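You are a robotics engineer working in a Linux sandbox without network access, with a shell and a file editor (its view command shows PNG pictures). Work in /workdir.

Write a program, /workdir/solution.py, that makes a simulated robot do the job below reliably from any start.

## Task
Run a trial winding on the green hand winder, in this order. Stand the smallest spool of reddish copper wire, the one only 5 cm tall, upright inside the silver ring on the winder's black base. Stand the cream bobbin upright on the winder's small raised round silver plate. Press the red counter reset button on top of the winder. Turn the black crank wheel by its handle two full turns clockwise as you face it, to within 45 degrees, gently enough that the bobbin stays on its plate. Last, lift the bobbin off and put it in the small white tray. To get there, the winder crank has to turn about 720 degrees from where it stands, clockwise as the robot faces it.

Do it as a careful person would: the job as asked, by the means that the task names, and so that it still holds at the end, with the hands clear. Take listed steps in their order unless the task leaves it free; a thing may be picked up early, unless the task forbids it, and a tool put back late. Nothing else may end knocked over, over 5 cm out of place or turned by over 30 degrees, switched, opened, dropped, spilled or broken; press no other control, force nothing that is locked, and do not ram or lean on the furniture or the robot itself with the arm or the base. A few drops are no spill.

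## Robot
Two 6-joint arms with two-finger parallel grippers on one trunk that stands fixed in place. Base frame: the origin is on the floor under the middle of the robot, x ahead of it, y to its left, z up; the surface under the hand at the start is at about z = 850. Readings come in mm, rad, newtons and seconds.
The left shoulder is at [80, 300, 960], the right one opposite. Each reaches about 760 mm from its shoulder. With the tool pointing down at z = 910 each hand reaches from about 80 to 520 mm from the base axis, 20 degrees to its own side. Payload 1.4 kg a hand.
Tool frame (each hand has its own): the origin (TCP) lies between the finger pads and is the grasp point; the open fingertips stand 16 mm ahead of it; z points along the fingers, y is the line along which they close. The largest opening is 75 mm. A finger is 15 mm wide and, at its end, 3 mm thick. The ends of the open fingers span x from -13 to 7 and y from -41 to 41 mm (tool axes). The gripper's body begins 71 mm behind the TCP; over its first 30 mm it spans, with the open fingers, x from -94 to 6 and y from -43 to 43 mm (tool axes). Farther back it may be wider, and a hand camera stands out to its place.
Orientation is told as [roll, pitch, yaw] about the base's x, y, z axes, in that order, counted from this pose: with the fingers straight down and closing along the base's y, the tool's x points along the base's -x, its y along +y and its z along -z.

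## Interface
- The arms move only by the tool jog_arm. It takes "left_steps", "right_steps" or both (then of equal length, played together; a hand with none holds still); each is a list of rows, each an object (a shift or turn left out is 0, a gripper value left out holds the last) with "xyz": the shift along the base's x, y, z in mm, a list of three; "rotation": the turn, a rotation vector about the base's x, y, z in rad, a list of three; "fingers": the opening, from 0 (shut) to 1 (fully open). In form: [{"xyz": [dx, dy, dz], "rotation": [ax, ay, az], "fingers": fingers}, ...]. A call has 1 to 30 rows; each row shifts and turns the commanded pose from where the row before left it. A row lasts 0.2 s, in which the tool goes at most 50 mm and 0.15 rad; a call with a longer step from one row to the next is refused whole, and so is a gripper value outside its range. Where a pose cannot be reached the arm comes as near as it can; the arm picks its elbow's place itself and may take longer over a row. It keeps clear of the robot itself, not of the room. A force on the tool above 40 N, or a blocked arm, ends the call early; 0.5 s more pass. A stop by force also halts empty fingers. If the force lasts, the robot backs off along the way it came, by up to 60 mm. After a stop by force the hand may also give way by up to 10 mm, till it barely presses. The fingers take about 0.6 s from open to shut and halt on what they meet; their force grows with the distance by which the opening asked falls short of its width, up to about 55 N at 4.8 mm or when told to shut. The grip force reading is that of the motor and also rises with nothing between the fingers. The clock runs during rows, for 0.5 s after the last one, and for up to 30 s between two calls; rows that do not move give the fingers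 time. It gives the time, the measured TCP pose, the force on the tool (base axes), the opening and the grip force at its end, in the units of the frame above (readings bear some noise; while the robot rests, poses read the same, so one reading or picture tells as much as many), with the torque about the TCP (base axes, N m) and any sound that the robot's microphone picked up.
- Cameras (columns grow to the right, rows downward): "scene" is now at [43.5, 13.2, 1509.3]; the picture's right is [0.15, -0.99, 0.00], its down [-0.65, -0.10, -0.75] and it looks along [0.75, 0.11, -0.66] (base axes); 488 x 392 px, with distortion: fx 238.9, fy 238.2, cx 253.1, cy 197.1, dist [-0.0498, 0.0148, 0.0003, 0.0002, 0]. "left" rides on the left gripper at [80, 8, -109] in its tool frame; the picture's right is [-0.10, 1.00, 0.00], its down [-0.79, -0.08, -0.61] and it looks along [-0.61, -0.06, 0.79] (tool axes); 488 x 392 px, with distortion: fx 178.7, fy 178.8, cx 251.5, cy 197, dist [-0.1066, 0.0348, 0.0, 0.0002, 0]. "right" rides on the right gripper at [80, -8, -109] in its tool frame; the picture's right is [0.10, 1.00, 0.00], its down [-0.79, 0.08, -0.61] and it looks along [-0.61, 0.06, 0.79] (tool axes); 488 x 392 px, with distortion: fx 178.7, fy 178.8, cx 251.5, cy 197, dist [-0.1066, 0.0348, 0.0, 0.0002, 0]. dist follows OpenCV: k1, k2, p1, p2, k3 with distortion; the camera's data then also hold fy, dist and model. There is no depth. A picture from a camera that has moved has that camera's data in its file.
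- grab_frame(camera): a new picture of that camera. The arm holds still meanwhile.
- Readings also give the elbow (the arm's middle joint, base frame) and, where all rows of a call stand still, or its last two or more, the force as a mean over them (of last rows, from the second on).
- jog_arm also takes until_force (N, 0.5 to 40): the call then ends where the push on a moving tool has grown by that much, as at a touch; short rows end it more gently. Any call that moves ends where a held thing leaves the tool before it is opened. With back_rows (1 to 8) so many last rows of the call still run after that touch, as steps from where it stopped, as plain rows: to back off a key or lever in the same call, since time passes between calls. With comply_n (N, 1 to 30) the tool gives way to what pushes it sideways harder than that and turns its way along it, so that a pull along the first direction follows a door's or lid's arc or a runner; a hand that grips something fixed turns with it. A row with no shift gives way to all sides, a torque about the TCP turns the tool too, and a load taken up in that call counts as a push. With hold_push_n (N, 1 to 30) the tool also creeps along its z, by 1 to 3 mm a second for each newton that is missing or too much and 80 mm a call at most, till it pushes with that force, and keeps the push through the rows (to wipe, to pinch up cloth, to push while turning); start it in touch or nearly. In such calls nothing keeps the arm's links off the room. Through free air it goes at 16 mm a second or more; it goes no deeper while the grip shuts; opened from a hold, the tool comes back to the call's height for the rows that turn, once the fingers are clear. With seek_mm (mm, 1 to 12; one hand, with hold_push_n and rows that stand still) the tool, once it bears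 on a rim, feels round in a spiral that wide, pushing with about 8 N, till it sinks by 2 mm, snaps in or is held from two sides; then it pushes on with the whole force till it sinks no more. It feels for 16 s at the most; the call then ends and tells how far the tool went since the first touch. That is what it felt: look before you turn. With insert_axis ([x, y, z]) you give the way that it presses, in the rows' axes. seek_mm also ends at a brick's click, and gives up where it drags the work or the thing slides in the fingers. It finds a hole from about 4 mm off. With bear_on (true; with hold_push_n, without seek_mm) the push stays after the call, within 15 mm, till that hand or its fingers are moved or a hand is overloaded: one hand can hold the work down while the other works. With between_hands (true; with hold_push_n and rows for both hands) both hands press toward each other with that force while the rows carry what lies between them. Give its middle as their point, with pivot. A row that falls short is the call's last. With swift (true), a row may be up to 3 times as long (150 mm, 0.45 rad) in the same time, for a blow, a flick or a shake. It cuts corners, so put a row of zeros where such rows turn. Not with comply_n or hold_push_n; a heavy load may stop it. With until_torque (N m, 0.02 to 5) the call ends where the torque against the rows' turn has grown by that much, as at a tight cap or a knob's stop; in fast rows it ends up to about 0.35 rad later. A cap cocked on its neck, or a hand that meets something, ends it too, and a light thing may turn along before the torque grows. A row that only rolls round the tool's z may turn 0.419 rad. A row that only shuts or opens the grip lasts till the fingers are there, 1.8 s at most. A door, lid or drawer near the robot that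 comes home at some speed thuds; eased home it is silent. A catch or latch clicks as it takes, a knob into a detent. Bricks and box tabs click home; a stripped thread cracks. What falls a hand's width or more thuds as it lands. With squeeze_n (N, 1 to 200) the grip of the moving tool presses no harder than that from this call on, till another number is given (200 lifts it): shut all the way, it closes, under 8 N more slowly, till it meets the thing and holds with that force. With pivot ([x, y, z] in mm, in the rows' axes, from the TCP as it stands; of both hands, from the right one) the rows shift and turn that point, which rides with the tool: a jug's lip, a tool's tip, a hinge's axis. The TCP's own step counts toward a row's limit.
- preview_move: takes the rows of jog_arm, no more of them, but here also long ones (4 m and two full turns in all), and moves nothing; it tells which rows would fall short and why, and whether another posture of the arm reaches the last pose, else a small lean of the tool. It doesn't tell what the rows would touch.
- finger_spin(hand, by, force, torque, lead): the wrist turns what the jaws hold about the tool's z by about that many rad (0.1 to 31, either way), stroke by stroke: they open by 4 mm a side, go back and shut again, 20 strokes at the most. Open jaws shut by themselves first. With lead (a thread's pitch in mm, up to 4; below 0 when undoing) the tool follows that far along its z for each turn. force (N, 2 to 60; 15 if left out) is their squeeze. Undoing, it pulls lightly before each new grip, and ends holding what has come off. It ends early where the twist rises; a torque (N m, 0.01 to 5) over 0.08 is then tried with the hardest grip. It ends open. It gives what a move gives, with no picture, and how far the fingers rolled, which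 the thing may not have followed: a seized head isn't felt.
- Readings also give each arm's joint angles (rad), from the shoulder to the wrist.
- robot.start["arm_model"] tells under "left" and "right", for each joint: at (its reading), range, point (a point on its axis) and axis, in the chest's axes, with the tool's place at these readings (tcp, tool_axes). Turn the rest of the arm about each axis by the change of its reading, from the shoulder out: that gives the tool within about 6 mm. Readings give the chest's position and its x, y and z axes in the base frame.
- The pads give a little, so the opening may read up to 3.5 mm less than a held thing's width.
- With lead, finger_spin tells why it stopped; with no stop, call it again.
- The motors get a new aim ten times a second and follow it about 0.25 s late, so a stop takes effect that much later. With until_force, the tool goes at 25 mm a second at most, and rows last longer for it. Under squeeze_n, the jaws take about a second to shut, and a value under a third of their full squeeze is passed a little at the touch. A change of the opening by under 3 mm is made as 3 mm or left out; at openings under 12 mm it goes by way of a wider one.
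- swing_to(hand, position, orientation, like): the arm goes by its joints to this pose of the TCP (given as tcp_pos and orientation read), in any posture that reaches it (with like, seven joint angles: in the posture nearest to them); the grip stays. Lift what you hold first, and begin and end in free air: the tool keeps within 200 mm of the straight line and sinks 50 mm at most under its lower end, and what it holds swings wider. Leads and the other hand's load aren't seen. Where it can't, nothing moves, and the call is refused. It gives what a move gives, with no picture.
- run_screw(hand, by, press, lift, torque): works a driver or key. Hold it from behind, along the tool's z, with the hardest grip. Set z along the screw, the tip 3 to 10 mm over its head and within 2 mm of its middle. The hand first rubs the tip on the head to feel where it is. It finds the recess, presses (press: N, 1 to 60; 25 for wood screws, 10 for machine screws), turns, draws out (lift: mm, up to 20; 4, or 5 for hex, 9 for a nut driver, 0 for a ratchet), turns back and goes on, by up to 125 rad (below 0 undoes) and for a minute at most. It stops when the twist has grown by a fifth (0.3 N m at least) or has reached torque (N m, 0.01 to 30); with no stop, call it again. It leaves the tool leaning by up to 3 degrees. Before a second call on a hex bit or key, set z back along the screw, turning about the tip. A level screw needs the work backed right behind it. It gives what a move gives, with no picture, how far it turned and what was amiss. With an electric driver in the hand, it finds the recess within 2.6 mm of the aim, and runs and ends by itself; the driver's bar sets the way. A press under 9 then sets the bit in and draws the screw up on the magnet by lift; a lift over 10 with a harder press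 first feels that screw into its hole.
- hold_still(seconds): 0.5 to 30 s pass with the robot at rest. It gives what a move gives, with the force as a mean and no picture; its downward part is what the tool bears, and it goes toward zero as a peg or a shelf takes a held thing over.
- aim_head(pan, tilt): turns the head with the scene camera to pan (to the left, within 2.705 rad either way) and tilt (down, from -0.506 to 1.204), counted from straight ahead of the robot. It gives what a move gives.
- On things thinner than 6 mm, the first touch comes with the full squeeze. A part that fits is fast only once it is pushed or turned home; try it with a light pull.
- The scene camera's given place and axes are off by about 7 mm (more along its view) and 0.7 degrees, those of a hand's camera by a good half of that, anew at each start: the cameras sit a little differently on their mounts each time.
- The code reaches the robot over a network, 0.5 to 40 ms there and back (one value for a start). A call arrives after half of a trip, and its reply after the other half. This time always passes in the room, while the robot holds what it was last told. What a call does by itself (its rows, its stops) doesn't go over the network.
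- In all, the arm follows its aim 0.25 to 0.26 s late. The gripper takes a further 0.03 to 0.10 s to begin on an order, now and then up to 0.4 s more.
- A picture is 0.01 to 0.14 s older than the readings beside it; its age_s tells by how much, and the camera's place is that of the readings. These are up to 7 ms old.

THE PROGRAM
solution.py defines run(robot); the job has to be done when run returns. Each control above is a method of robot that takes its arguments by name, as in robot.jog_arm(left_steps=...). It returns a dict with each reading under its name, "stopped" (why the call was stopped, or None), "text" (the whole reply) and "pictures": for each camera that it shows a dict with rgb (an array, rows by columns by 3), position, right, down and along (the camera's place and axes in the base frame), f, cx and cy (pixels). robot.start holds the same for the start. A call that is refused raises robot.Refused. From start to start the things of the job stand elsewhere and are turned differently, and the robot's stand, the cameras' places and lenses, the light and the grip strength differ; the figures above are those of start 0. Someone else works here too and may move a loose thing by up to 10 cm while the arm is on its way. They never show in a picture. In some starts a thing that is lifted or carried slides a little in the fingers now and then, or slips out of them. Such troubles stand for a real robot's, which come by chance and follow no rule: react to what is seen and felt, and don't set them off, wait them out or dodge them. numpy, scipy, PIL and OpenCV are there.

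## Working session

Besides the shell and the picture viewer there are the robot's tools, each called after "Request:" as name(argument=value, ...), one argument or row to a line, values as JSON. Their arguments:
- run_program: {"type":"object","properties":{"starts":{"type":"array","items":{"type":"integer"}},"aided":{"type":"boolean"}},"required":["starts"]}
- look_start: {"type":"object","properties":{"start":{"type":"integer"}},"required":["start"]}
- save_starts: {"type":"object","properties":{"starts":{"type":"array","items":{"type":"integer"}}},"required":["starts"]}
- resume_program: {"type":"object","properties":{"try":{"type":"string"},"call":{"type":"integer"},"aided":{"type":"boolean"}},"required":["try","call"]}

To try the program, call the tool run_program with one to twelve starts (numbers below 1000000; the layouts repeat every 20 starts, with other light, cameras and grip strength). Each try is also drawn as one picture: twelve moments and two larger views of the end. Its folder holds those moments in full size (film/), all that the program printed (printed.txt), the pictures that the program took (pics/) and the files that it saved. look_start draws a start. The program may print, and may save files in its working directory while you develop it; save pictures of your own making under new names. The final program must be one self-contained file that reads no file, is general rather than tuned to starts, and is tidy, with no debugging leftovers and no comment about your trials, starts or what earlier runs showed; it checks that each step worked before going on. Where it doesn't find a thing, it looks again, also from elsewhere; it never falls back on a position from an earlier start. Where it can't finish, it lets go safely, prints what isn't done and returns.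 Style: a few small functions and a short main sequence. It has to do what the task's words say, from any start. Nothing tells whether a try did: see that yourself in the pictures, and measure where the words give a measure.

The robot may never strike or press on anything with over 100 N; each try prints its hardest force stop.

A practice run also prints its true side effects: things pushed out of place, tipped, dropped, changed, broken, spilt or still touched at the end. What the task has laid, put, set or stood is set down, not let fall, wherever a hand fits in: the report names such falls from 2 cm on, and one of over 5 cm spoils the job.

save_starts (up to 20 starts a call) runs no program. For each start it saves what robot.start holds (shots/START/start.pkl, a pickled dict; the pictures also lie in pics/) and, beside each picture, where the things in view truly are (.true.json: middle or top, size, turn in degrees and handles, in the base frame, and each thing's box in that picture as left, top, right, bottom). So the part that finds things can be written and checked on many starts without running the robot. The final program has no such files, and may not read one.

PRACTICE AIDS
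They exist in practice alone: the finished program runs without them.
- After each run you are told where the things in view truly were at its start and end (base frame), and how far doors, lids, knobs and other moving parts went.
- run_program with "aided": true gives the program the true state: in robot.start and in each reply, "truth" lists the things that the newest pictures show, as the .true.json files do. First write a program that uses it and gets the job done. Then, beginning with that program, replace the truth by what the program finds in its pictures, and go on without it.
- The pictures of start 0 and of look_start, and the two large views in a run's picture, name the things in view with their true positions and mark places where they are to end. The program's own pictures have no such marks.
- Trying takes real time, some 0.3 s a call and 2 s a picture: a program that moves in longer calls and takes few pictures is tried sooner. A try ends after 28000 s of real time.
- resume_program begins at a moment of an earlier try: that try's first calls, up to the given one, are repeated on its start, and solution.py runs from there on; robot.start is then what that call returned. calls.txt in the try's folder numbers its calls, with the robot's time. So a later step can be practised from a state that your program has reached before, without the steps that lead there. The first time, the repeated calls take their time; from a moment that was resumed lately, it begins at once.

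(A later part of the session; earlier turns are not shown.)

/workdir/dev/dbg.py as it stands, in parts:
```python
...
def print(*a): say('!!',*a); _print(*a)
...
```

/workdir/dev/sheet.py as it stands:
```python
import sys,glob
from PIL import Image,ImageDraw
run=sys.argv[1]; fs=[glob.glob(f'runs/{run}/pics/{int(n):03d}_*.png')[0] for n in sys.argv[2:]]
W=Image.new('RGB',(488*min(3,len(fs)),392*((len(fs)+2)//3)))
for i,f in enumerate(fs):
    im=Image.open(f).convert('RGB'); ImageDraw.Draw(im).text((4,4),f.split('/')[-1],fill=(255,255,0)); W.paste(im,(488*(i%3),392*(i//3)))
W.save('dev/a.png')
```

Request:
run_program(
  starts=[89,90,91,92,94,102,105,116,138,158],
)

```text
start 89: the program ran to its end; ended at 462 s after 257 calls; force stops 0; side effects: none; picture: runs/047_start89/film.png
truly, at the start (base frame, mm): copper wire spool middle [451.0, -171.0, 875.0], turned 79.0 degrees; spool stand top [740.0, -185.0, 862.0], turned -90.0 degrees; coil bobbin middle [451.0, -88.0, 872.0], turned 148.0 degrees; winder plate top [730.0, -20.0, 912.0], turned -90.0 degrees; winder crank middle [622.0, 144.0, 945.0], turned to 0.0 degrees (shut 0.0, open 360.0); counting tray middle [446.0, 55.0, 867.0], turned 101.0 degrees; winding card middle [510.0, 460.0, 850.0], its own corners [[400.0, 526.0, 850.0], [410.0, 379.0, 850.0], [620.0, 394.0, 850.0], [610.0, 541.0, 850.0]], 100% lying open; damp stator middle [550.0, -663.0, 886.0], turned -90.0 degrees; winding spindle middle [730.0, -20.0, 908.0], turned to 0.0 degrees (shut 0.0, open 360.0)
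truly, at the end (base frame, mm): copper wire spool middle [743.0, -184.0, 887.0], turned 83.0 degrees; spool stand top [740.0, -185.0, 862.0], turned -90.0 degrees; coil bobbin middle [454.0, 58.0, 877.0], turned 118.0 degrees; winder plate top [730.0, -20.0, 912.0], turned -132.0 degrees; winder crank middle [622.0, 144.0, 946.0], turned to 714.8 degrees (shut 0.0, open 360.0); counting tray middle [446.0, 55.0, 867.0], turned 101.0 degrees; winding card middle [510.0, 460.0, 850.0], its own corners [[400.0, 526.0, 850.0], [410.0, 379.0, 850.0], [620.0, 394.0, 850.0], [610.0, 541.0, 850.0]], 100% lying open; damp stator middle [550.0, -663.0, 886.0], turned -90.0 degrees; stator middle [550.0, -813.0, 886.0], turned -90.0 degrees; bobbins drawer middle [549.0, -700.0, 708.0], slid to 0.0 (shut 0.0, open 390.0)
truly, parts that move: winder crank turns from 0 (shut) to 360 (open) degrees: 0 at the start, 0 to 714.8 on the way, 714.8 at the end; winding spindle turns from 0 (shut) to 360 (open) degrees: 0 at the start, -0.1 to 5718.4 on the way, 5718.2 at the end; bobbins drawer slides from 0 (shut) to 390 (open) mm: 0 at the start, 0 to 0 on the way, 0 at the end; counter reset button slides from 0 (shut) to 4 (open) mm: -0 at the start, -0 to 3.5 on the way, -0 at the end

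start 90: the program ran to its end; ended at 535 s after 293 calls; force stops 0; side effects: none; picture: runs/047_start90/film.png
truly, at the start (base frame, mm): copper wire spool middle [517.0, -327.0, 875.0], turned -120.0 degrees; spool stand top [690.0, -135.0, 862.0], turned -90.0 degrees; coil bobbin middle [496.0, -11.0, 872.0], turned -92.0 degrees; winder plate top [680.0, 30.0, 912.0], turned -90.0 degrees; counter reset button middle [650.0, 145.0, 1047.0], slid to -0.0 (shut 0.0, open 4.0); winder crank middle [572.0, 194.0, 945.0], turned to 0.0 degrees (shut 0.0, open 360.0); counting tray middle [429.0, -157.0, 867.0], turned -85.0 degrees; winding card middle [460.0, 510.0, 850.0], its own corners [[350.0, 576.0, 850.0], [360.0, 429.0, 850.0], [570.0, 444.0, 850.0], [560.0, 591.0, 850.0]], 100% lying open; bobbins drawer middle [499.0, -650.0, 708.0], slid to 0.0 (shut 0.0, open 390.0); damp stator middle [500.0, -799.0, 886.0], turned -90.0 degrees; wedges drawer middle [499.0, -650.0, 573.0], slid to 0.0 (shut 0.0, open 390.0); winding spindle middle [680.0, 30.0, 908.0], turned to 0.0 degrees (shut 0.0, open 360.0)
truly, at the end (base frame, mm): copper wire spool middle [692.0, -133.0, 887.0], turned -103.0 degrees; spool stand top [690.0, -135.0, 862.0], turned -90.0 degrees; coil bobbin middle [436.0, -151.0, 877.0], turned -147.0 degrees; winder plate top [680.0, 30.0, 912.0], turned -124.0 degrees; counter reset button middle [650.0, 145.0, 1047.0], slid to -0.0 (shut 0.0, open 4.0); winder crank middle [572.0, 194.0, 945.0], turned to 715.7 degrees (shut 0.0, open 360.0); counting tray middle [429.0, -157.0, 867.0], turned -85.0 degrees; winding card middle [460.0, 510.0, 850.0], its own corners [[350.0, 576.0, 850.0], [360.0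, 429.0, 850.0], [570.0, 444.0, 850.0], [560.0, 591.0, 850.0]], 100% lying open; damp stator middle [500.0, -799.0, 886.0], turned -90.0 degrees; bobbins drawer middle [499.0, -650.0, 708.0], slid to 0.0 (shut 0.0, open 390.0)
truly, parts that move: counter reset button slides from 0 (shut) to 4 (open) mm: -0 at the start, -0 to 3.5 on the way, -0 at the end; winder crank turns from 0 (shut) to 360 (open) degrees: 0 at the start, 0 to 715.8 on the way, 715.7 at the end; bobbins drawer slides from 0 (shut) to 390 (open) mm: 0 at the start, 0 to 0 on the way, 0 at the end; wedges drawer slides from 0 (shut) to 390 (open) mm: 0 at the start, 0 to 0 on the way, 0 at the end; winding spindle turns from 0 (shut) to 360 (open) degrees: 0 at the start, 0 to 5726.4 on the way, 5725.9 at the end
Trouble: stopped in row 5 (right hand): the held thing left the tool; the commanded pose is now the measured one

start 91: the program ran to its end; ended at 457 s after 269 calls; force stops 0; side effects: none; picture: runs/047_start91/film.png
truly, at the start (base frame, mm): copper wire spool middle [522.0, -92.0, 875.0], turned 148.0 degrees; spool stand top [690.0, -185.0, 862.0], turned -90.0 degrees; coil bobbin middle [493.0, 59.0, 872.0], turned 128.0 degrees; winder plate top [680.0, -20.0, 912.0], turned -90.0 degrees; counter reset button middle [650.0, 95.0, 1047.0], slid to -0.0 (shut 0.0, open 4.0); winder crank middle [572.0, 144.0, 945.0], turned to 0.0 degrees (shut 0.0, open 360.0); counting tray middle [374.0, -113.0, 867.0], turned 44.0 degrees; winding card middle [460.0, 460.0, 850.0], its own corners [[350.0, 526.0, 850.0], [360.0, 379.0, 850.0], [570.0, 394.0, 850.0], [560.0, 541.0, 850.0]], 100% lying open; damp stator middle [500.0, -606.0, 886.0],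 turned -90.0 degrees; winding spindle middle [680.0, -20.0, 908.0], turned to 0.0 degrees (shut 0.0, open 360.0)
truly, at the end (base frame, mm): copper wire spool middle [690.0, -185.0, 887.0], turned 151.0 degrees; spool stand top [690.0, -185.0, 862.0], turned -90.0 degrees; coil bobbin middle [372.0, -116.0, 877.0], turned 56.0 degrees; winder plate top [680.0, -20.0, 912.0], turned -154.0 degrees; counter reset button middle [650.0, 95.0, 1047.0], slid to -0.0 (shut 0.0, open 4.0); winder crank middle [572.0, 144.0, 946.0], turned to 712.0 degrees (shut 0.0, open 360.0); counting tray middle [374.0, -113.0, 867.0], turned 44.0 degrees; winding card middle [460.0, 460.0, 850.0], its own corners [[350.0, 526.0, 850.0], [360.0, 379.0, 850.0], [570.0, 394.0, 850.0], [560.0, 541.0, 850.0]], 100% lying open; damp stator middle [500.0, -606.0, 886.0], turned -90.0 degrees; stator middle [500.0, -756.0, 886.0], turned -90.0 degrees; bobbins drawer middle [499.0, -700.0, 708.0], slid to 0.0 (shut 0.0, open 390.0)
truly, parts that move: counter reset button slides from 0 (shut) to 4 (open) mm: -0 at the start, -0 to 3.5 on the way, -0 at the end; winder crank turns from 0 (shut) to 360 (open) degrees: 0 at the start, 0 to 712 on the way, 712 at the end; winding spindle turns from 0 (shut) to 360 (open) degrees: 0 at the start, 0 to 5695.6 on the way, 5695.6 at the end; bobbins drawer slides from 0 (shut) to 390 (open) mm: 0 at the start, 0 to 0 on the way, 0 at the end

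start 92: the program ran to its end; ended at 460 s after 264 calls; force stops 0; side effects: none; picture: runs/047_start92/film.png
truly, at the start (base frame, mm): copper wire spool middle [549.0, -135.0, 875.0], turned 41.0 degrees; spool stand top [690.0, -185.0, 862.0], turned -90.0 degrees; coil bobbin middle [497.0, 33.0, 872.0], turned -79.0 degrees; winder plate top [680.0, -20.0, 912.0], turned -90.0 degrees; counter reset button middle [650.0, 95.0, 1047.0], slid to -0.0 (shut 0.0, open 4.0); winder crank middle [572.0, 144.0, 945.0], turned to 0.0 degrees (shut 0.0, open 360.0); counting tray middle [364.0, -26.0, 867.0], turned -20.0 degrees; winding card middle [460.0, 460.0, 850.0], its own corners [[350.0, 526.0, 850.0], [360.0, 379.0, 850.0], [570.0, 394.0, 850.0], [560.0, 541.0, 850.0]], 100% lying open; damp stator middle [500.0, -595.0, 886.0], turned -90.0 degrees; winding spindle middle [680.0, -20.0, 908.0], turned to 0.0 degrees (shut 0.0, open 360.0)
truly, at the end (base frame, mm): copper wire spool middle [691.0, -187.0, 887.0], turned 32.0 degrees; spool stand top [690.0, -185.0, 862.0], turned -90.0 degrees; coil bobbin middle [365.0, -30.0, 877.0], turned -44.0 degrees; winder plate top [680.0, -20.0, 912.0], turned -112.0 degrees; counter reset button middle [650.0, 95.0, 1047.0], slid to -0.0 (shut 0.0, open 4.0); winder crank middle [572.0, 144.0, 945.0], turned to 717.2 degrees (shut 0.0, open 360.0); counting tray middle [364.0, -26.0, 867.0], turned -20.0 degrees; winding card middle [460.0, 460.0, 850.0], its own corners [[350.0, 526.0, 850.0], [360.0, 379.0, 850.0], [570.0, 394.0, 850.0], [560.0, 541.0, 850.0]], 100% lying open; damp stator middle [500.0, -595.0, 886.0], turned -90.0 degrees; stator middle [500.0, -745.0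, 886.0], turned -90.0 degrees; bobbins drawer middle [499.0, -700.0, 708.0], slid to 0.0 (shut 0.0, open 390.0)
truly, parts that move: counter reset button slides from 0 (shut) to 4 (open) mm: -0 at the start, -0 to 3.5 on the way, -0 at the end; winder crank turns from 0 (shut) to 360 (open) degrees: 0 at the start, 0 to 717.2 on the way, 717.2 at the end; winding spindle turns from 0 (shut) to 360 (open) degrees: 0 at the start, 0 to 5737.7 on the way, 5737.7 at the end; bobbins drawer slides from 0 (shut) to 390 (open) mm: 0 at the start, 0 to 0 on the way, 0 at the end

start 94: the program ran to its end; ended at 438 s after 261 calls; force stops 0; side effects: none; picture: runs/047_start94/film.png
truly, at the start (base frame, mm): copper wire spool middle [552.0, -436.0, 875.0], turned 116.0 degrees; spool stand top [690.0, -235.0, 862.0], turned -90.0 degrees; coil bobbin middle [493.0, -22.0, 872.0], turned -91.0 degrees; winder plate top [680.0, -70.0, 912.0], turned -90.0 degrees; counter reset button middle [650.0, 45.0, 1047.0], slid to -0.0 (shut 0.0, open 4.0); winder crank middle [572.0, 94.0, 945.0], turned to 0.0 degrees (shut 0.0, open 360.0); counting tray middle [389.0, -233.0, 867.0], turned 34.0 degrees; winding card middle [460.0, 410.0, 850.0], its own corners [[350.0, 476.0, 850.0], [360.0, 329.0, 850.0], [570.0, 344.0, 850.0], [560.0, 491.0, 850.0]], 100% lying open; bobbins drawer middle [499.0, -750.0, 708.0], slid to 0.0 (shut 0.0, open 390.0); damp stator middle [500.0, -832.0, 886.0], turned -90.0 degrees; wedges drawer middle [499.0, -750.0, 573.0], slid to 0.0 (shut 0.0, open 390.0)
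truly, at the end (base frame, mm): copper wire spool middle [690.0, -234.0, 887.0], turned 137.0 degrees; spool stand top [690.0, -235.0, 862.0], turned -90.0 degrees; coil bobbin middle [391.0, -231.0, 877.0], turned 153.0 degrees; winder plate top [680.0, -70.0, 912.0], turned -139.0 degrees; counter reset button middle [650.0, 45.0, 1047.0], slid to -0.0 (shut 0.0, open 4.0); winder crank middle [572.0, 94.0, 946.0], turned to 713.8 degrees (shut 0.0, open 360.0); counting tray middle [389.0, -233.0, 867.0], turned 33.0 degrees; winding card middle [460.0, 410.0, 850.0], its own corners [[350.0, 476.0, 850.0], [360.0, 329.0, 850.0], [570.0, 344.0, 850.0], [560.0, 491.0, 850.0]], 100% lying open; damp stator middle [500.0, -832.0, 886.0], turned -90.0 degrees; bobbins drawer middle [499.0, -750.0, 708.0], slid to 0.0 (shut 0.0, open 390.0)
truly, parts that move: counter reset button slides from 0 (shut) to 4 (open) mm: -0 at the start, -0 to 3.5 on the way, -0 at the end; winder crank turns from 0 (shut) to 360 (open) degrees: 0 at the start, 0 to 713.8 on the way, 713.8 at the end; bobbins drawer slides from 0 (shut) to 390 (open) mm: 0 at the start, 0 to 0 on the way, 0 at the end; wedges drawer slides from 0 (shut) to 390 (open) mm: 0 at the start, 0 to 0 on the way, 0 at the end; winding spindle turns from 0 (shut) to 360 (open) degrees: 0 at the start, 0 to 5710.6 on the way, 5710.6 at the end

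start 102: the program ran to its end; ended at 488 s after 277 calls; force stops 0; side effects: none; picture: runs/047_start102/film.png
truly, at the start (base frame, mm): copper wire spool middle [527.0, -267.0, 875.0], turned 157.0 degrees; spool stand top [740.0, -135.0, 862.0], turned -90.0 degrees; coil bobbin middle [577.0, 4.0, 872.0], turned 53.0 degrees; winder plate top [730.0, 30.0, 912.0], turned -90.0 degrees; winder crank middle [622.0, 194.0, 945.0], turned to 0.0 degrees (shut 0.0, open 360.0); counting tray middle [406.0, -266.0, 867.0], turned 75.0 degrees; winding card middle [510.0, 510.0, 850.0], its own corners [[400.0, 576.0, 850.0], [410.0, 429.0, 850.0], [620.0, 444.0, 850.0], [610.0, 591.0, 850.0]], 100% lying open; winding spindle middle [730.0, 30.0, 908.0], turned to 0.0 degrees (shut 0.0, open 360.0)
truly, at the end (base frame, mm): copper wire spool middle [744.0, -133.0, 887.0], turned 167.0 degrees; spool stand top [740.0, -135.0, 862.0], turned -90.0 degrees; coil bobbin middle [409.0, -267.0, 877.0], turned -62.0 degrees; winder plate top [730.0, 30.0, 912.0], turned -123.0 degrees; winder crank middle [622.0, 194.0, 945.0], turned to 715.8 degrees (shut 0.0, open 360.0); counting tray middle [406.0, -266.0, 867.0], turned 75.0 degrees; winding card middle [510.0, 510.0, 850.0], its own corners [[400.0, 576.0, 850.0], [410.0, 429.0, 850.0], [620.0, 444.0, 850.0], [610.0, 591.0, 850.0]], 100% lying open; damp stator middle [550.0, -745.0, 886.0], turned -90.0 degrees; bobbins drawer middle [549.0, -650.0, 708.0], slid to 0.0 (shut 0.0, open 390.0)
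truly, parts that move: winder crank turns from 0 (shut) to 360 (open) degrees: 0 at the start, 0 to 715.9 on the way, 715.8 at the end; winding spindle turns from 0 (shut) to 360 (open) degrees: 0 at the start, 0 to 5727.1 on the way, 5726.7 at the end; bobbins drawer slides from 0 (shut) to 390 (open) mm: 0 at the start, 0 to 0 on the way, 0 at the end; counter reset button slides from 0 (shut) to 4 (open) mm: -0 at the start, -0 to 3.5 on the way, -0 at the end

start 105: the program ran to its end; ended at 506 s after 281 calls; force stops 0; side effects: none; picture: runs/047_start105/film.png
truly, at the start (base frame, mm): copper wire spool middle [502.0, 56.0, 875.0], turned 8.0 degrees; spool stand top [740.0, -135.0, 862.0], turned -90.0 degrees; coil bobbin middle [601.0, 75.0, 872.0], turned 133.0 degrees; winder plate top [730.0, 30.0, 912.0], turned -90.0 degrees; winder crank middle [622.0, 194.0, 945.0], turned to 0.0 degrees (shut 0.0, open 360.0); counting tray middle [438.0, -82.0, 867.0], turned -128.0 degrees; winding card middle [510.0, 510.0, 850.0], its own corners [[400.0, 576.0, 850.0], [410.0, 429.0, 850.0], [620.0, 444.0, 850.0], [610.0, 591.0, 850.0]], 100% lying open; damp stator middle [550.0, -566.0, 886.0], turned -90.0 degrees; bobbins drawer middle [549.0, -650.0, 708.0], slid to 0.0 (shut 0.0, open 390.0); winding spindle middle [730.0, 30.0, 908.0], turned to 0.0 degrees (shut 0.0, open 360.0)
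truly, at the end (base frame, mm): copper wire spool middle [741.0, -135.0, 887.0], turned 0.0 degrees; spool stand top [740.0, -135.0, 862.0], turned -90.0 degrees; coil bobbin middle [448.0, -82.0, 877.0], turned 74.0 degrees; winder plate top [730.0, 30.0, 912.0], turned -138.0 degrees; winder crank middle [622.0, 194.0, 946.0], turned to 714.0 degrees (shut 0.0, open 360.0); counting tray middle [438.0, -82.0, 867.0], turned -128.0 degrees; winding card middle [510.0, 510.0, 850.0], its own corners [[400.0, 576.0, 850.0], [410.0, 429.0, 850.0], [620.0, 444.0, 850.0], [610.0, 591.0, 850.0]], 100% lying open; damp stator middle [550.0, -566.0, 886.0], turned -90.0 degrees; stator middle [550.0, -716.0, 886.0], turned -90.0 degrees; bobbins drawer middle [549.0, -650.0, 708.0], slid to 0.0 (shut 0.0, open 390.0)
truly, parts that move: winder crank turns from 0 (shut) to 360 (open) degrees: 0 at the start, 0 to 714 on the way, 714 at the end; bobbins drawer slides from 0 (shut) to 390 (open) mm: 0 at the start, 0 to 0 on the way, 0 at the end; winding spindle turns from 0 (shut) to 360 (open) degrees: 0 at the start, -0.2 to 5712.2 on the way, 5712.1 at the end; counter reset button slides from 0 (shut) to 4 (open) mm: -0 at the start, -0 to 0.8 on the way, -0 at the end

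start 116: the program ran to its end; ended at 622 s after 339 calls; force stops 0; side effects: bobbin tipped; picture: runs/047_start116/film.png
truly, at the start (base frame, mm): copper wire spool middle [539.0, 23.0, 875.0], turned -157.0 degrees; spool stand top [740.0, -135.0, 862.0], turned -90.0 degrees; coil bobbin middle [530.0, 108.0, 872.0], turned 98.0 degrees; winder plate top [730.0, 30.0, 912.0], turned -90.0 degrees; counter reset button middle [700.0, 145.0, 1047.0], slid to -0.0 (shut 0.0, open 4.0); winder crank middle [622.0, 194.0, 945.0], turned to 0.0 degrees (shut 0.0, open 360.0); counting tray middle [392.0, 111.0, 867.0], turned -90.0 degrees; winding card middle [510.0, 510.0, 850.0], its own corners [[400.0, 576.0, 850.0], [410.0, 429.0, 850.0], [620.0, 444.0, 850.0], [610.0, 591.0, 850.0]], 100% lying open; damp stator middle [550.0, -578.0, 886.0], turned -90.0 degrees; bobbins drawer middle [549.0, -650.0, 708.0], slid to 0.0 (shut 0.0, open 390.0); winding spindle middle [730.0, 30.0, 908.0], turned to 0.0 degrees (shut 0.0, open 360.0)
truly, at the end (base frame, mm): copper wire spool middle [741.0, -136.0, 887.0], turned -162.0 degrees; spool stand top [740.0, -135.0, 862.0], turned -90.0 degrees; coil bobbin middle [398.0, 116.0, 877.0], turned -169.0 degrees; winder plate top [730.0, 30.0, 912.0], turned -134.0 degrees; counter reset button middle [700.0, 145.0, 1047.0], slid to -0.0 (shut 0.0, open 4.0); winder crank middle [622.0, 194.0, 946.0], turned to 714.5 degrees (shut 0.0, open 360.0); counting tray middle [392.0, 111.0, 867.0], turned -90.0 degrees; winding card middle [510.0, 510.0, 850.0], its own corners [[400.0, 576.0, 850.0], [410.0, 429.0, 850.0], [620.0, 444.0, 850.0], [610.0, 591.0, 850.0]], 100% lying open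; damp stator middle [550.0, -578.0, 886.0], turned -90.0 degrees; stator middle [550.0, -728.0, 886.0], turned -90.0 degrees; bobbins drawer middle [549.0, -650.0, 708.0], slid to 0.0 (shut 0.0, open 390.0)
truly, parts that move: counter reset button slides from 0 (shut) to 4 (open) mm: -0 at the start, -0 to 3.5 on the way, -0 at the end; winder crank turns from 0 (shut) to 360 (open) degrees: 0 at the start, 0 to 714.5 on the way, 714.5 at the end; bobbins drawer slides from 0 (shut) to 390 (open) mm: 0 at the start, 0 to 0 on the way, 0 at the end; winding spindle turns from 0 (shut) to 360 (open) degrees: 0 at the start, 0 to 5716.1 on the way, 5716.1 at the end
Trouble: stopped in row 4 (right hand): the held thing left the tool; the commanded pose is now the measured one
Trouble: stopped in row 8 (right hand): the held thing left the tool; the commanded pose is now the measured one

start 138: the program ran to its end; ended at 527 s after 268 calls; force stops 0; side effects: none; picture: runs/047_start138/film.png
truly, at the start (base frame, mm): copper wire spool middle [508.0, -376.0, 875.0], turned 112.0 degrees; spool stand top [740.0, -185.0, 862.0], turned -90.0 degrees; coil bobbin middle [597.0, -102.0, 872.0], turned -136.0 degrees; winder plate top [730.0, -20.0, 912.0], turned -90.0 degrees; counter reset button middle [700.0, 95.0, 1047.0], slid to -0.0 (shut 0.0, open 4.0); winder crank middle [622.0, 144.0, 945.0], turned to 0.0 degrees (shut 0.0, open 360.0); counting tray middle [523.0, -231.0, 867.0], turned 21.0 degrees; winding card middle [510.0, 460.0, 850.0], its own corners [[400.0, 526.0, 850.0], [410.0, 379.0, 850.0], [620.0, 394.0, 850.0], [610.0, 541.0, 850.0]], 100% lying open; bobbins drawer middle [549.0, -700.0, 708.0],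 slid to 0.0 (shut 0.0, open 390.0); damp stator middle [550.0, -840.0, 886.0], turned -90.0 degrees; wedges drawer middle [549.0, -700.0, 573.0], slid to 0.0 (shut 0.0, open 390.0)
truly, at the end (base frame, mm): copper wire spool middle [734.0, -199.0, 887.0], turned 150.0 degrees; spool stand top [740.0, -185.0, 862.0], turned -90.0 degrees; coil bobbin middle [535.0, -239.0, 877.0], turned 138.0 degrees; winder plate top [730.0, -20.0, 912.0], turned -153.0 degrees; counter reset button middle [700.0, 95.0, 1047.0], slid to -0.0 (shut 0.0, open 4.0); winder crank middle [622.0, 144.0, 946.0], turned to 712.2 degrees (shut 0.0, open 360.0); counting tray middle [523.0, -231.0, 867.0], turned 20.0 degrees; winding card middle [510.0, 460.0, 850.0], its own corners [[400.0, 526.0, 850.0], [410.0, 379.0, 850.0], [620.0, 394.0, 850.0], [610.0, 541.0, 850.0]], 100% lying open; bobbins drawer middle [549.0, -700.0, 708.0], slid to 0.0 (shut 0.0, open 390.0)
truly, parts that move: counter reset button slides from 0 (shut) to 4 (open) mm: -0 at the start, -0 to 3.5 on the way, -0 at the end; winder crank turns from 0 (shut) to 360 (open) degrees: 0 at the start, 0 to 712.2 on the way, 712.2 at the end; bobbins drawer slides from 0 (shut) to 390 (open) mm: 0 at the start, 0 to 0 on the way, 0 at the end; wedges drawer slides from 0 (shut) to 390 (open) mm: 0 at the start, 0 to 0 on the way, 0 at the end; winding spindle turns from 0 (shut) to 360 (open) degrees: 0 at the start, 0 to 5697.4 on the way, 5697.4 at the end

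start 158: the program ran to its end; ended at 516 s after 277 calls; force stops 0; side effects: none; picture: runs/047_start158/film.png
truly, at the start (base frame, mm): copper wire spool middle [508.0, -376.0, 875.0], turned 112.0 degrees; spool stand top [740.0, -185.0, 862.0], turned -90.0 degrees; coil bobbin middle [597.0, -102.0, 872.0], turned -136.0 degrees; winder plate top [730.0, -20.0, 912.0], turned -90.0 degrees; winder crank middle [622.0, 144.0, 945.0], turned to 0.0 degrees (shut 0.0, open 360.0); counting tray middle [523.0, -231.0, 867.0], turned 21.0 degrees; winding card middle [510.0, 460.0, 850.0], its own corners [[400.0, 526.0, 850.0], [410.0, 379.0, 850.0], [620.0, 394.0, 850.0], [610.0, 541.0, 850.0]], 100% lying open; bobbins drawer middle [549.0, -700.0, 708.0], slid to 0.0 (shut 0.0, open 390.0); damp stator middle [550.0, -840.0, 886.0], turned -90.0 degrees; wedges drawer middle [549.0, -700.0, 573.0], slid to 0.0 (shut 0.0, open 390.0)
truly, at the end (base frame, mm): copper wire spool middle [736.0, -185.0, 887.0], turned 107.0 degrees; spool stand top [740.0, -185.0, 862.0], turned -90.0 degrees; coil bobbin middle [558.0, -242.0, 877.0], turned 75.0 degrees; winder plate top [730.0, -20.0, 912.0], turned 180.0 degrees; winder crank middle [622.0, 144.0, 946.0], turned to 708.7 degrees (shut 0.0, open 360.0); counting tray middle [535.0, -237.0, 867.0], turned 21.0 degrees; winding card middle [510.0, 460.0, 850.0], its own corners [[400.0, 526.0, 850.0], [410.0, 379.0, 850.0], [620.0, 394.0, 850.0], [610.0, 541.0, 850.0]], 100% lying open; bobbins drawer middle [549.0, -700.0, 708.0], slid to 0.0 (shut 0.0, open 390.0); damp stator middle [550.0, -840.0, 886.0], turned -90.0 degrees
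truly, parts that move: winder crank turns from 0 (shut) to 360 (open) degrees: 0 at the start, 0 to 708.8 on the way, 708.7 at the end; bobbins drawer slides from 0 (shut) to 390 (open) mm: 0 at the start, 0 to 0 on the way, 0 at the end; wedges drawer slides from 0 (shut) to 390 (open) mm: 0 at the start, 0 to 0 on the way, 0 at the end; winding spindle turns from 0 (shut) to 360 (open) degrees: 0 at the start, 0 to 5670.1 on the way, 5669.8 at the end; counter reset button slides from 0 (shut) to 4 (open) mm: -0 at the start, -0 to 0.6 on the way, -0 at the end
```

```bash
cd /workdir; ls runs/047_start116/pics | grep png | sed 's/.png//' | tr '\n' ' '; cat runs/047_start116/printed.txt
```

```text
000_left 000_right 000_scene 006_scene 011_right 014_right 017_right 022_scene 024_right 027_right 032_right 038_right 048_scene 053_right 058_scene 060_right 063_right 068_right 074_right 078_right 081_right 083_right 091_right 096_scene 098_right 101_right 104_right 110_right 120_scene 123_right 128_scene 130_right 133_right 136_right 142_right 147_right 154_right 156_right 165_right 171_left 174_left 176_left 181_left 184_left 191_left 194_left 197_left 200_left 203_left 206_left 217_right 219_right 226_left 229_left 323_right 325_right 333_scene 335_left 338_left 341_left 346_left 350_left 353_left 356_left 359_left 361_left 368_left 375_right Trouble: stopped in row 4 (right hand): the held thing left the tool; the commanded pose is now the measured one
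Trouble: stopped in row 8 (right hand): the held thing left the tool; the commanded pose is now the measured one
```

View /workdir/runs/047_start116/film.png

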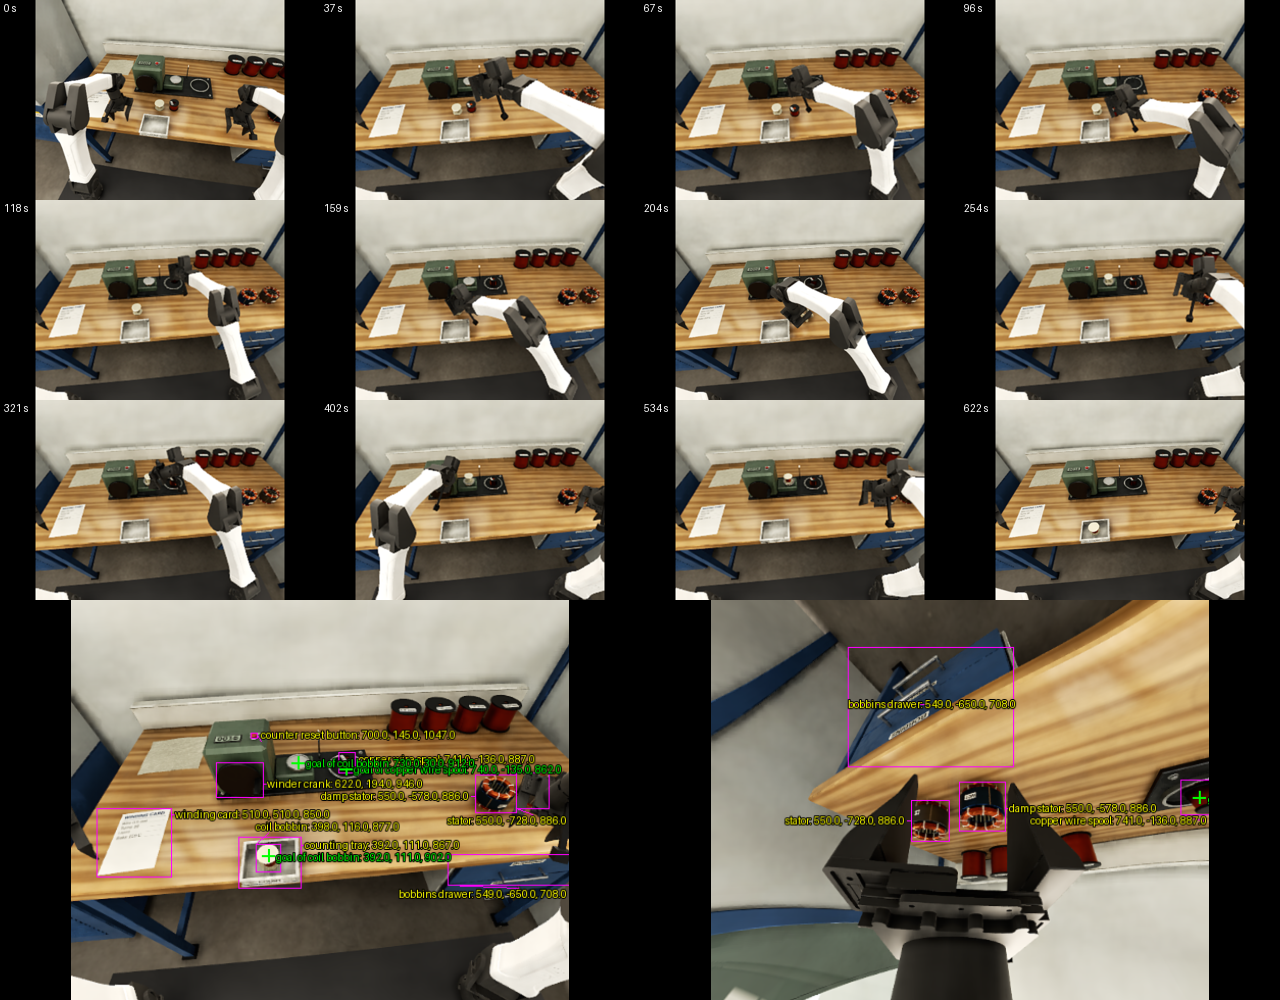

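```bash
cd /workdir; python3 dev/sheet.py 047_start116 104 110 120 123 136 142 147 165 368
```

```text
(no output)
```

View /workdir/dev/a.png

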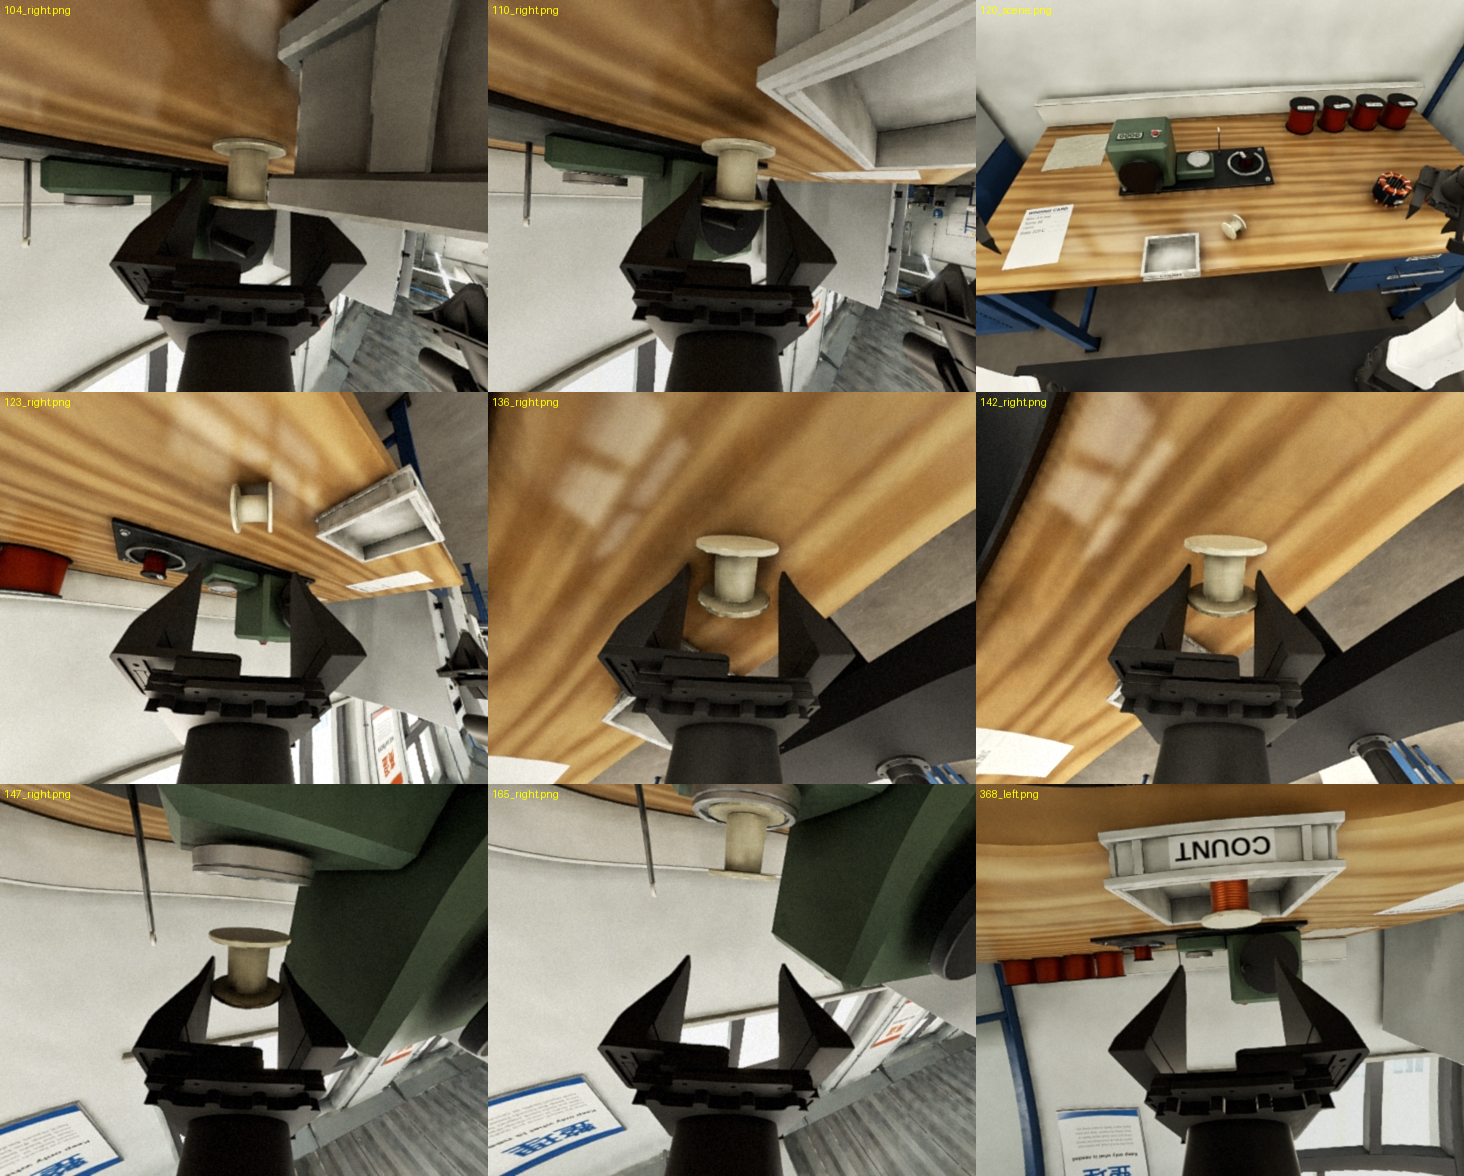

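```bash
cd /workdir; cat > solution.py <<'E'
def run(robot):
    rep=robot.grab_frame(camera='scene')
    for t in rep['truth']:
        if t['name']=='coil bobbin' or (t['name']=='copper wire spool' and t['size'][2]<70): print(t)
E
sed -n 88,102p runs/047_start116/calls.txt | tr '\n' ';'; tail -3 runs/047_start116/calls.txt; python3 - <<'E'
from PIL import Image
R='runs/047_start116/pics/'
items=[('098_right',(200,90,300,190)),('053_right',(150,60,350,260)),('123_right',(200,60,300,160)),('130_right',(190,80,310,200)),('133_right',(190,110,310,230)),('136_right',(190,120,310,240)),('335_left',(190,70,310,190)),('217_right',(150,60,350,260))]
W=Image.new('RGB',(1600,800))
for i,(n,b) in enumerate(items): W.paste(Image.open(R+n+'.png').convert('RGB').crop(b).resize((400,400),Image.LANCZOS),(400*(i%4),400*(i//4)))
W.save('dev/a.png')
E
```

```text
88 156.3 s hold_still;89 156.3 s grab_frame;90 158.7 s jog_arm;91 160.0 s jog_arm;92 161.5 s jog_arm;93 162.5 s hold_still;94 162.5 s grab_frame;95 166.1 s jog_arm;96 168.6 s hold_still;97 170.1 s jog_arm;98 176.7 s jog_arm;99 178.9 s jog_arm;100 179.9 s aim_head;101 181.0 s hold_still;102 181.0 s grab_frame;337 615.0 s grab_frame
338 621.7 s jog_arm
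339 622.4 s jog_arm
```

Request:
resume_program(
  try="047_start116",
  call=160,
  aided=true,
)

```text
start 116: the program ran to its end; ended at 280 s after 1 calls; force stops 0; side effects: none; picture: runs/048_start116/film.png
truly, at the start (base frame, mm): copper wire spool middle [539.0, 23.0, 875.0], turned -157.0 degrees; spool stand top [740.0, -135.0, 862.0], turned -90.0 degrees; coil bobbin middle [530.0, 108.0, 872.0], turned 98.0 degrees; winder plate top [730.0, 30.0, 912.0], turned -90.0 degrees; counter reset button middle [700.0, 145.0, 1047.0], slid to -0.0 (shut 0.0, open 4.0); winder crank middle [622.0, 194.0, 945.0], turned to 0.0 degrees (shut 0.0, open 360.0); counting tray middle [392.0, 111.0, 867.0], turned -90.0 degrees; winding card middle [510.0, 510.0, 850.0], its own corners [[400.0, 576.0, 850.0], [410.0, 429.0, 850.0], [620.0, 444.0, 850.0], [610.0, 591.0, 850.0]], 100% lying open; damp stator middle [550.0, -578.0, 886.0], turned -90.0 degrees; bobbins drawer middle [549.0, -650.0, 708.0], slid to 0.0 (shut 0.0, open 390.0); winding spindle middle [730.0, 30.0, 908.0], turned to 0.0 degrees (shut 0.0, open 360.0)
truly, at the end (base frame, mm): copper wire spool middle [741.0, -136.0, 887.0], turned -162.0 degrees; spool stand top [740.0, -135.0, 862.0], turned -90.0 degrees; coil bobbin middle [726.0, 31.0, 934.0], turned -126.0 degrees; winder plate top [730.0, 30.0, 912.0], turned -90.0 degrees; counter reset button middle [700.0, 145.0, 1047.0], slid to -0.0 (shut 0.0, open 4.0); winder crank middle [622.0, 194.0, 945.0], turned to 0.0 degrees (shut 0.0, open 360.0); counting tray middle [392.0, 111.0, 867.0], turned -90.0 degrees; winding spindle middle [730.0, 30.0, 908.0], turned to 0.0 degrees (shut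 0.0, open 360.0); damp stator middle [550.0, -578.0, 886.0], turned -90.0 degrees; stator middle [550.0, -728.0, 886.0], turned -90.0 degrees; bobbins drawer middle [549.0, -650.0, 708.0], slid to 0.0 (shut 0.0, open 390.0)
truly, parts that move: counter reset button slides from 0 (shut) to 4 (open) mm: -0 at the start, -0 to -0 on the way, -0 at the end; winder crank turns from 0 (shut) to 360 (open) degrees: 0 at the start, 0 to 0 on the way, 0 at the end; bobbins drawer slides from 0 (shut) to 390 (open) mm: 0 at the start, 0 to 0 on the way, 0 at the end; winding spindle turns from 0 (shut) to 360 (open) degrees: 0 at the start, 0 to 0 on the way, 0 at the end
{'name': 'copper wire spool', 'centre': [741.0, -136.0, 887.0], 'size': [56.0, 55.0, 50.0], 'yaw': -162.0, 'tilt': 0, 'foot_top_z': [862.0, 912.0]}
{'name': 'coil bobbin', 'centre': [726.0, 31.0, 934.0], 'size': [55.0, 55.0, 44.0], 'yaw': -126.0, 'tilt': 180, 'foot_top_z': [912.0, 956.0]}
```

View /workdir/dev/a.png

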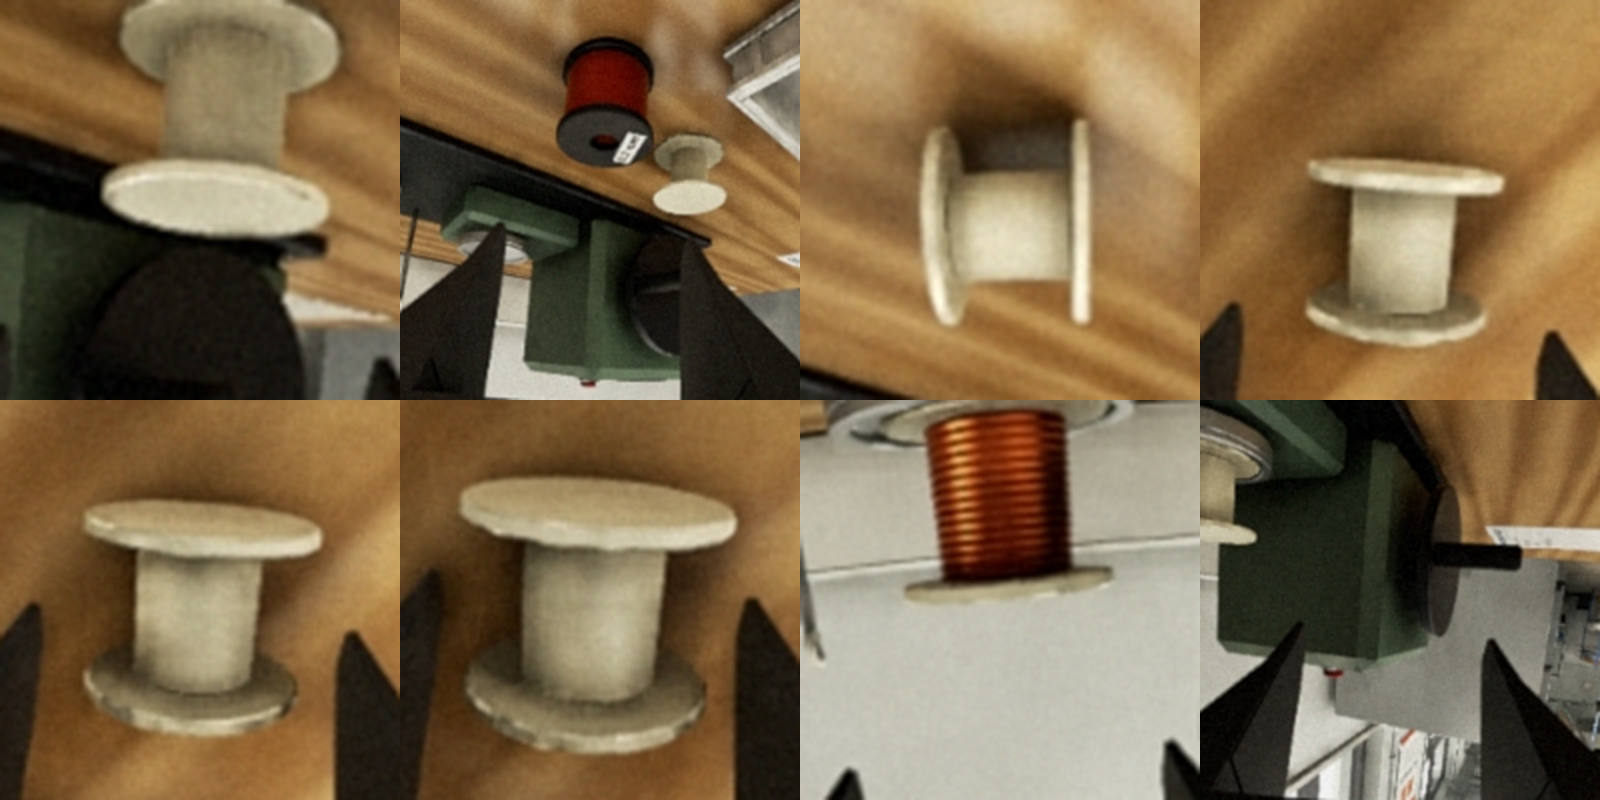

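Request:
resume_program(
  try="047_start116",
  call=339,
  aided=true,
)

```text
start 116: the program ran to its end; ended at 624 s after 1 calls; force stops 0; side effects: bobbin tipped; picture: runs/049_start116/film.png
truly, at the start (base frame, mm): copper wire spool middle [539.0, 23.0, 875.0], turned -157.0 degrees; spool stand top [740.0, -135.0, 862.0], turned -90.0 degrees; coil bobbin middle [530.0, 108.0, 872.0], turned 98.0 degrees; winder plate top [730.0, 30.0, 912.0], turned -90.0 degrees; counter reset button middle [700.0, 145.0, 1047.0], slid to -0.0 (shut 0.0, open 4.0); winder crank middle [622.0, 194.0, 945.0], turned to 0.0 degrees (shut 0.0, open 360.0); counting tray middle [392.0, 111.0, 867.0], turned -90.0 degrees; winding card middle [510.0, 510.0, 850.0], its own corners [[400.0, 576.0, 850.0], [410.0, 429.0, 850.0], [620.0, 444.0, 850.0], [610.0, 591.0, 850.0]], 100% lying open; damp stator middle [550.0, -578.0, 886.0], turned -90.0 degrees; bobbins drawer middle [549.0, -650.0, 708.0], slid to 0.0 (shut 0.0, open 390.0); winding spindle middle [730.0, 30.0, 908.0], turned to 0.0 degrees (shut 0.0, open 360.0)
truly, at the end (base frame, mm): copper wire spool middle [741.0, -136.0, 887.0], turned -162.0 degrees; spool stand top [740.0, -135.0, 862.0], turned -90.0 degrees; coil bobbin middle [396.0, 112.0, 877.0], turned -173.0 degrees; winder plate top [730.0, 30.0, 912.0], turned -134.0 degrees; counter reset button middle [700.0, 145.0, 1047.0], slid to -0.0 (shut 0.0, open 4.0); winder crank middle [622.0, 194.0, 946.0], turned to 714.5 degrees (shut 0.0, open 360.0); counting tray middle [392.0, 111.0, 867.0], turned -90.0 degrees; winding card middle [510.0, 510.0, 850.0], its own corners [[400.0, 576.0, 850.0], [410.0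, 429.0, 850.0], [620.0, 444.0, 850.0], [610.0, 591.0, 850.0]], 100% lying open; damp stator middle [550.0, -578.0, 886.0], turned -90.0 degrees; stator middle [550.0, -728.0, 886.0], turned -90.0 degrees; bobbins drawer middle [549.0, -650.0, 708.0], slid to 0.0 (shut 0.0, open 390.0)
truly, parts that move: counter reset button slides from 0 (shut) to 4 (open) mm: -0 at the start, -0 to 3.5 on the way, -0 at the end; winder crank turns from 0 (shut) to 360 (open) degrees: 0 at the start, 0 to 714.5 on the way, 714.5 at the end; bobbins drawer slides from 0 (shut) to 390 (open) mm: 0 at the start, 0 to 0 on the way, 0 at the end; winding spindle turns from 0 (shut) to 360 (open) degrees: 0 at the start, 0 to 5716.1 on the way, 5716.1 at the end
{'name': 'copper wire spool', 'centre': [741.0, -136.0, 887.0], 'size': [56.0, 55.0, 50.0], 'yaw': -162.0, 'tilt': 0, 'foot_top_z': [862.0, 912.0]}
{'name': 'coil bobbin', 'centre': [396.0, 112.0, 877.0], 'size': [55.0, 55.0, 44.0], 'yaw': -173.0, 'tilt': 180, 'foot_top_z': [855.0, 899.0]}
```

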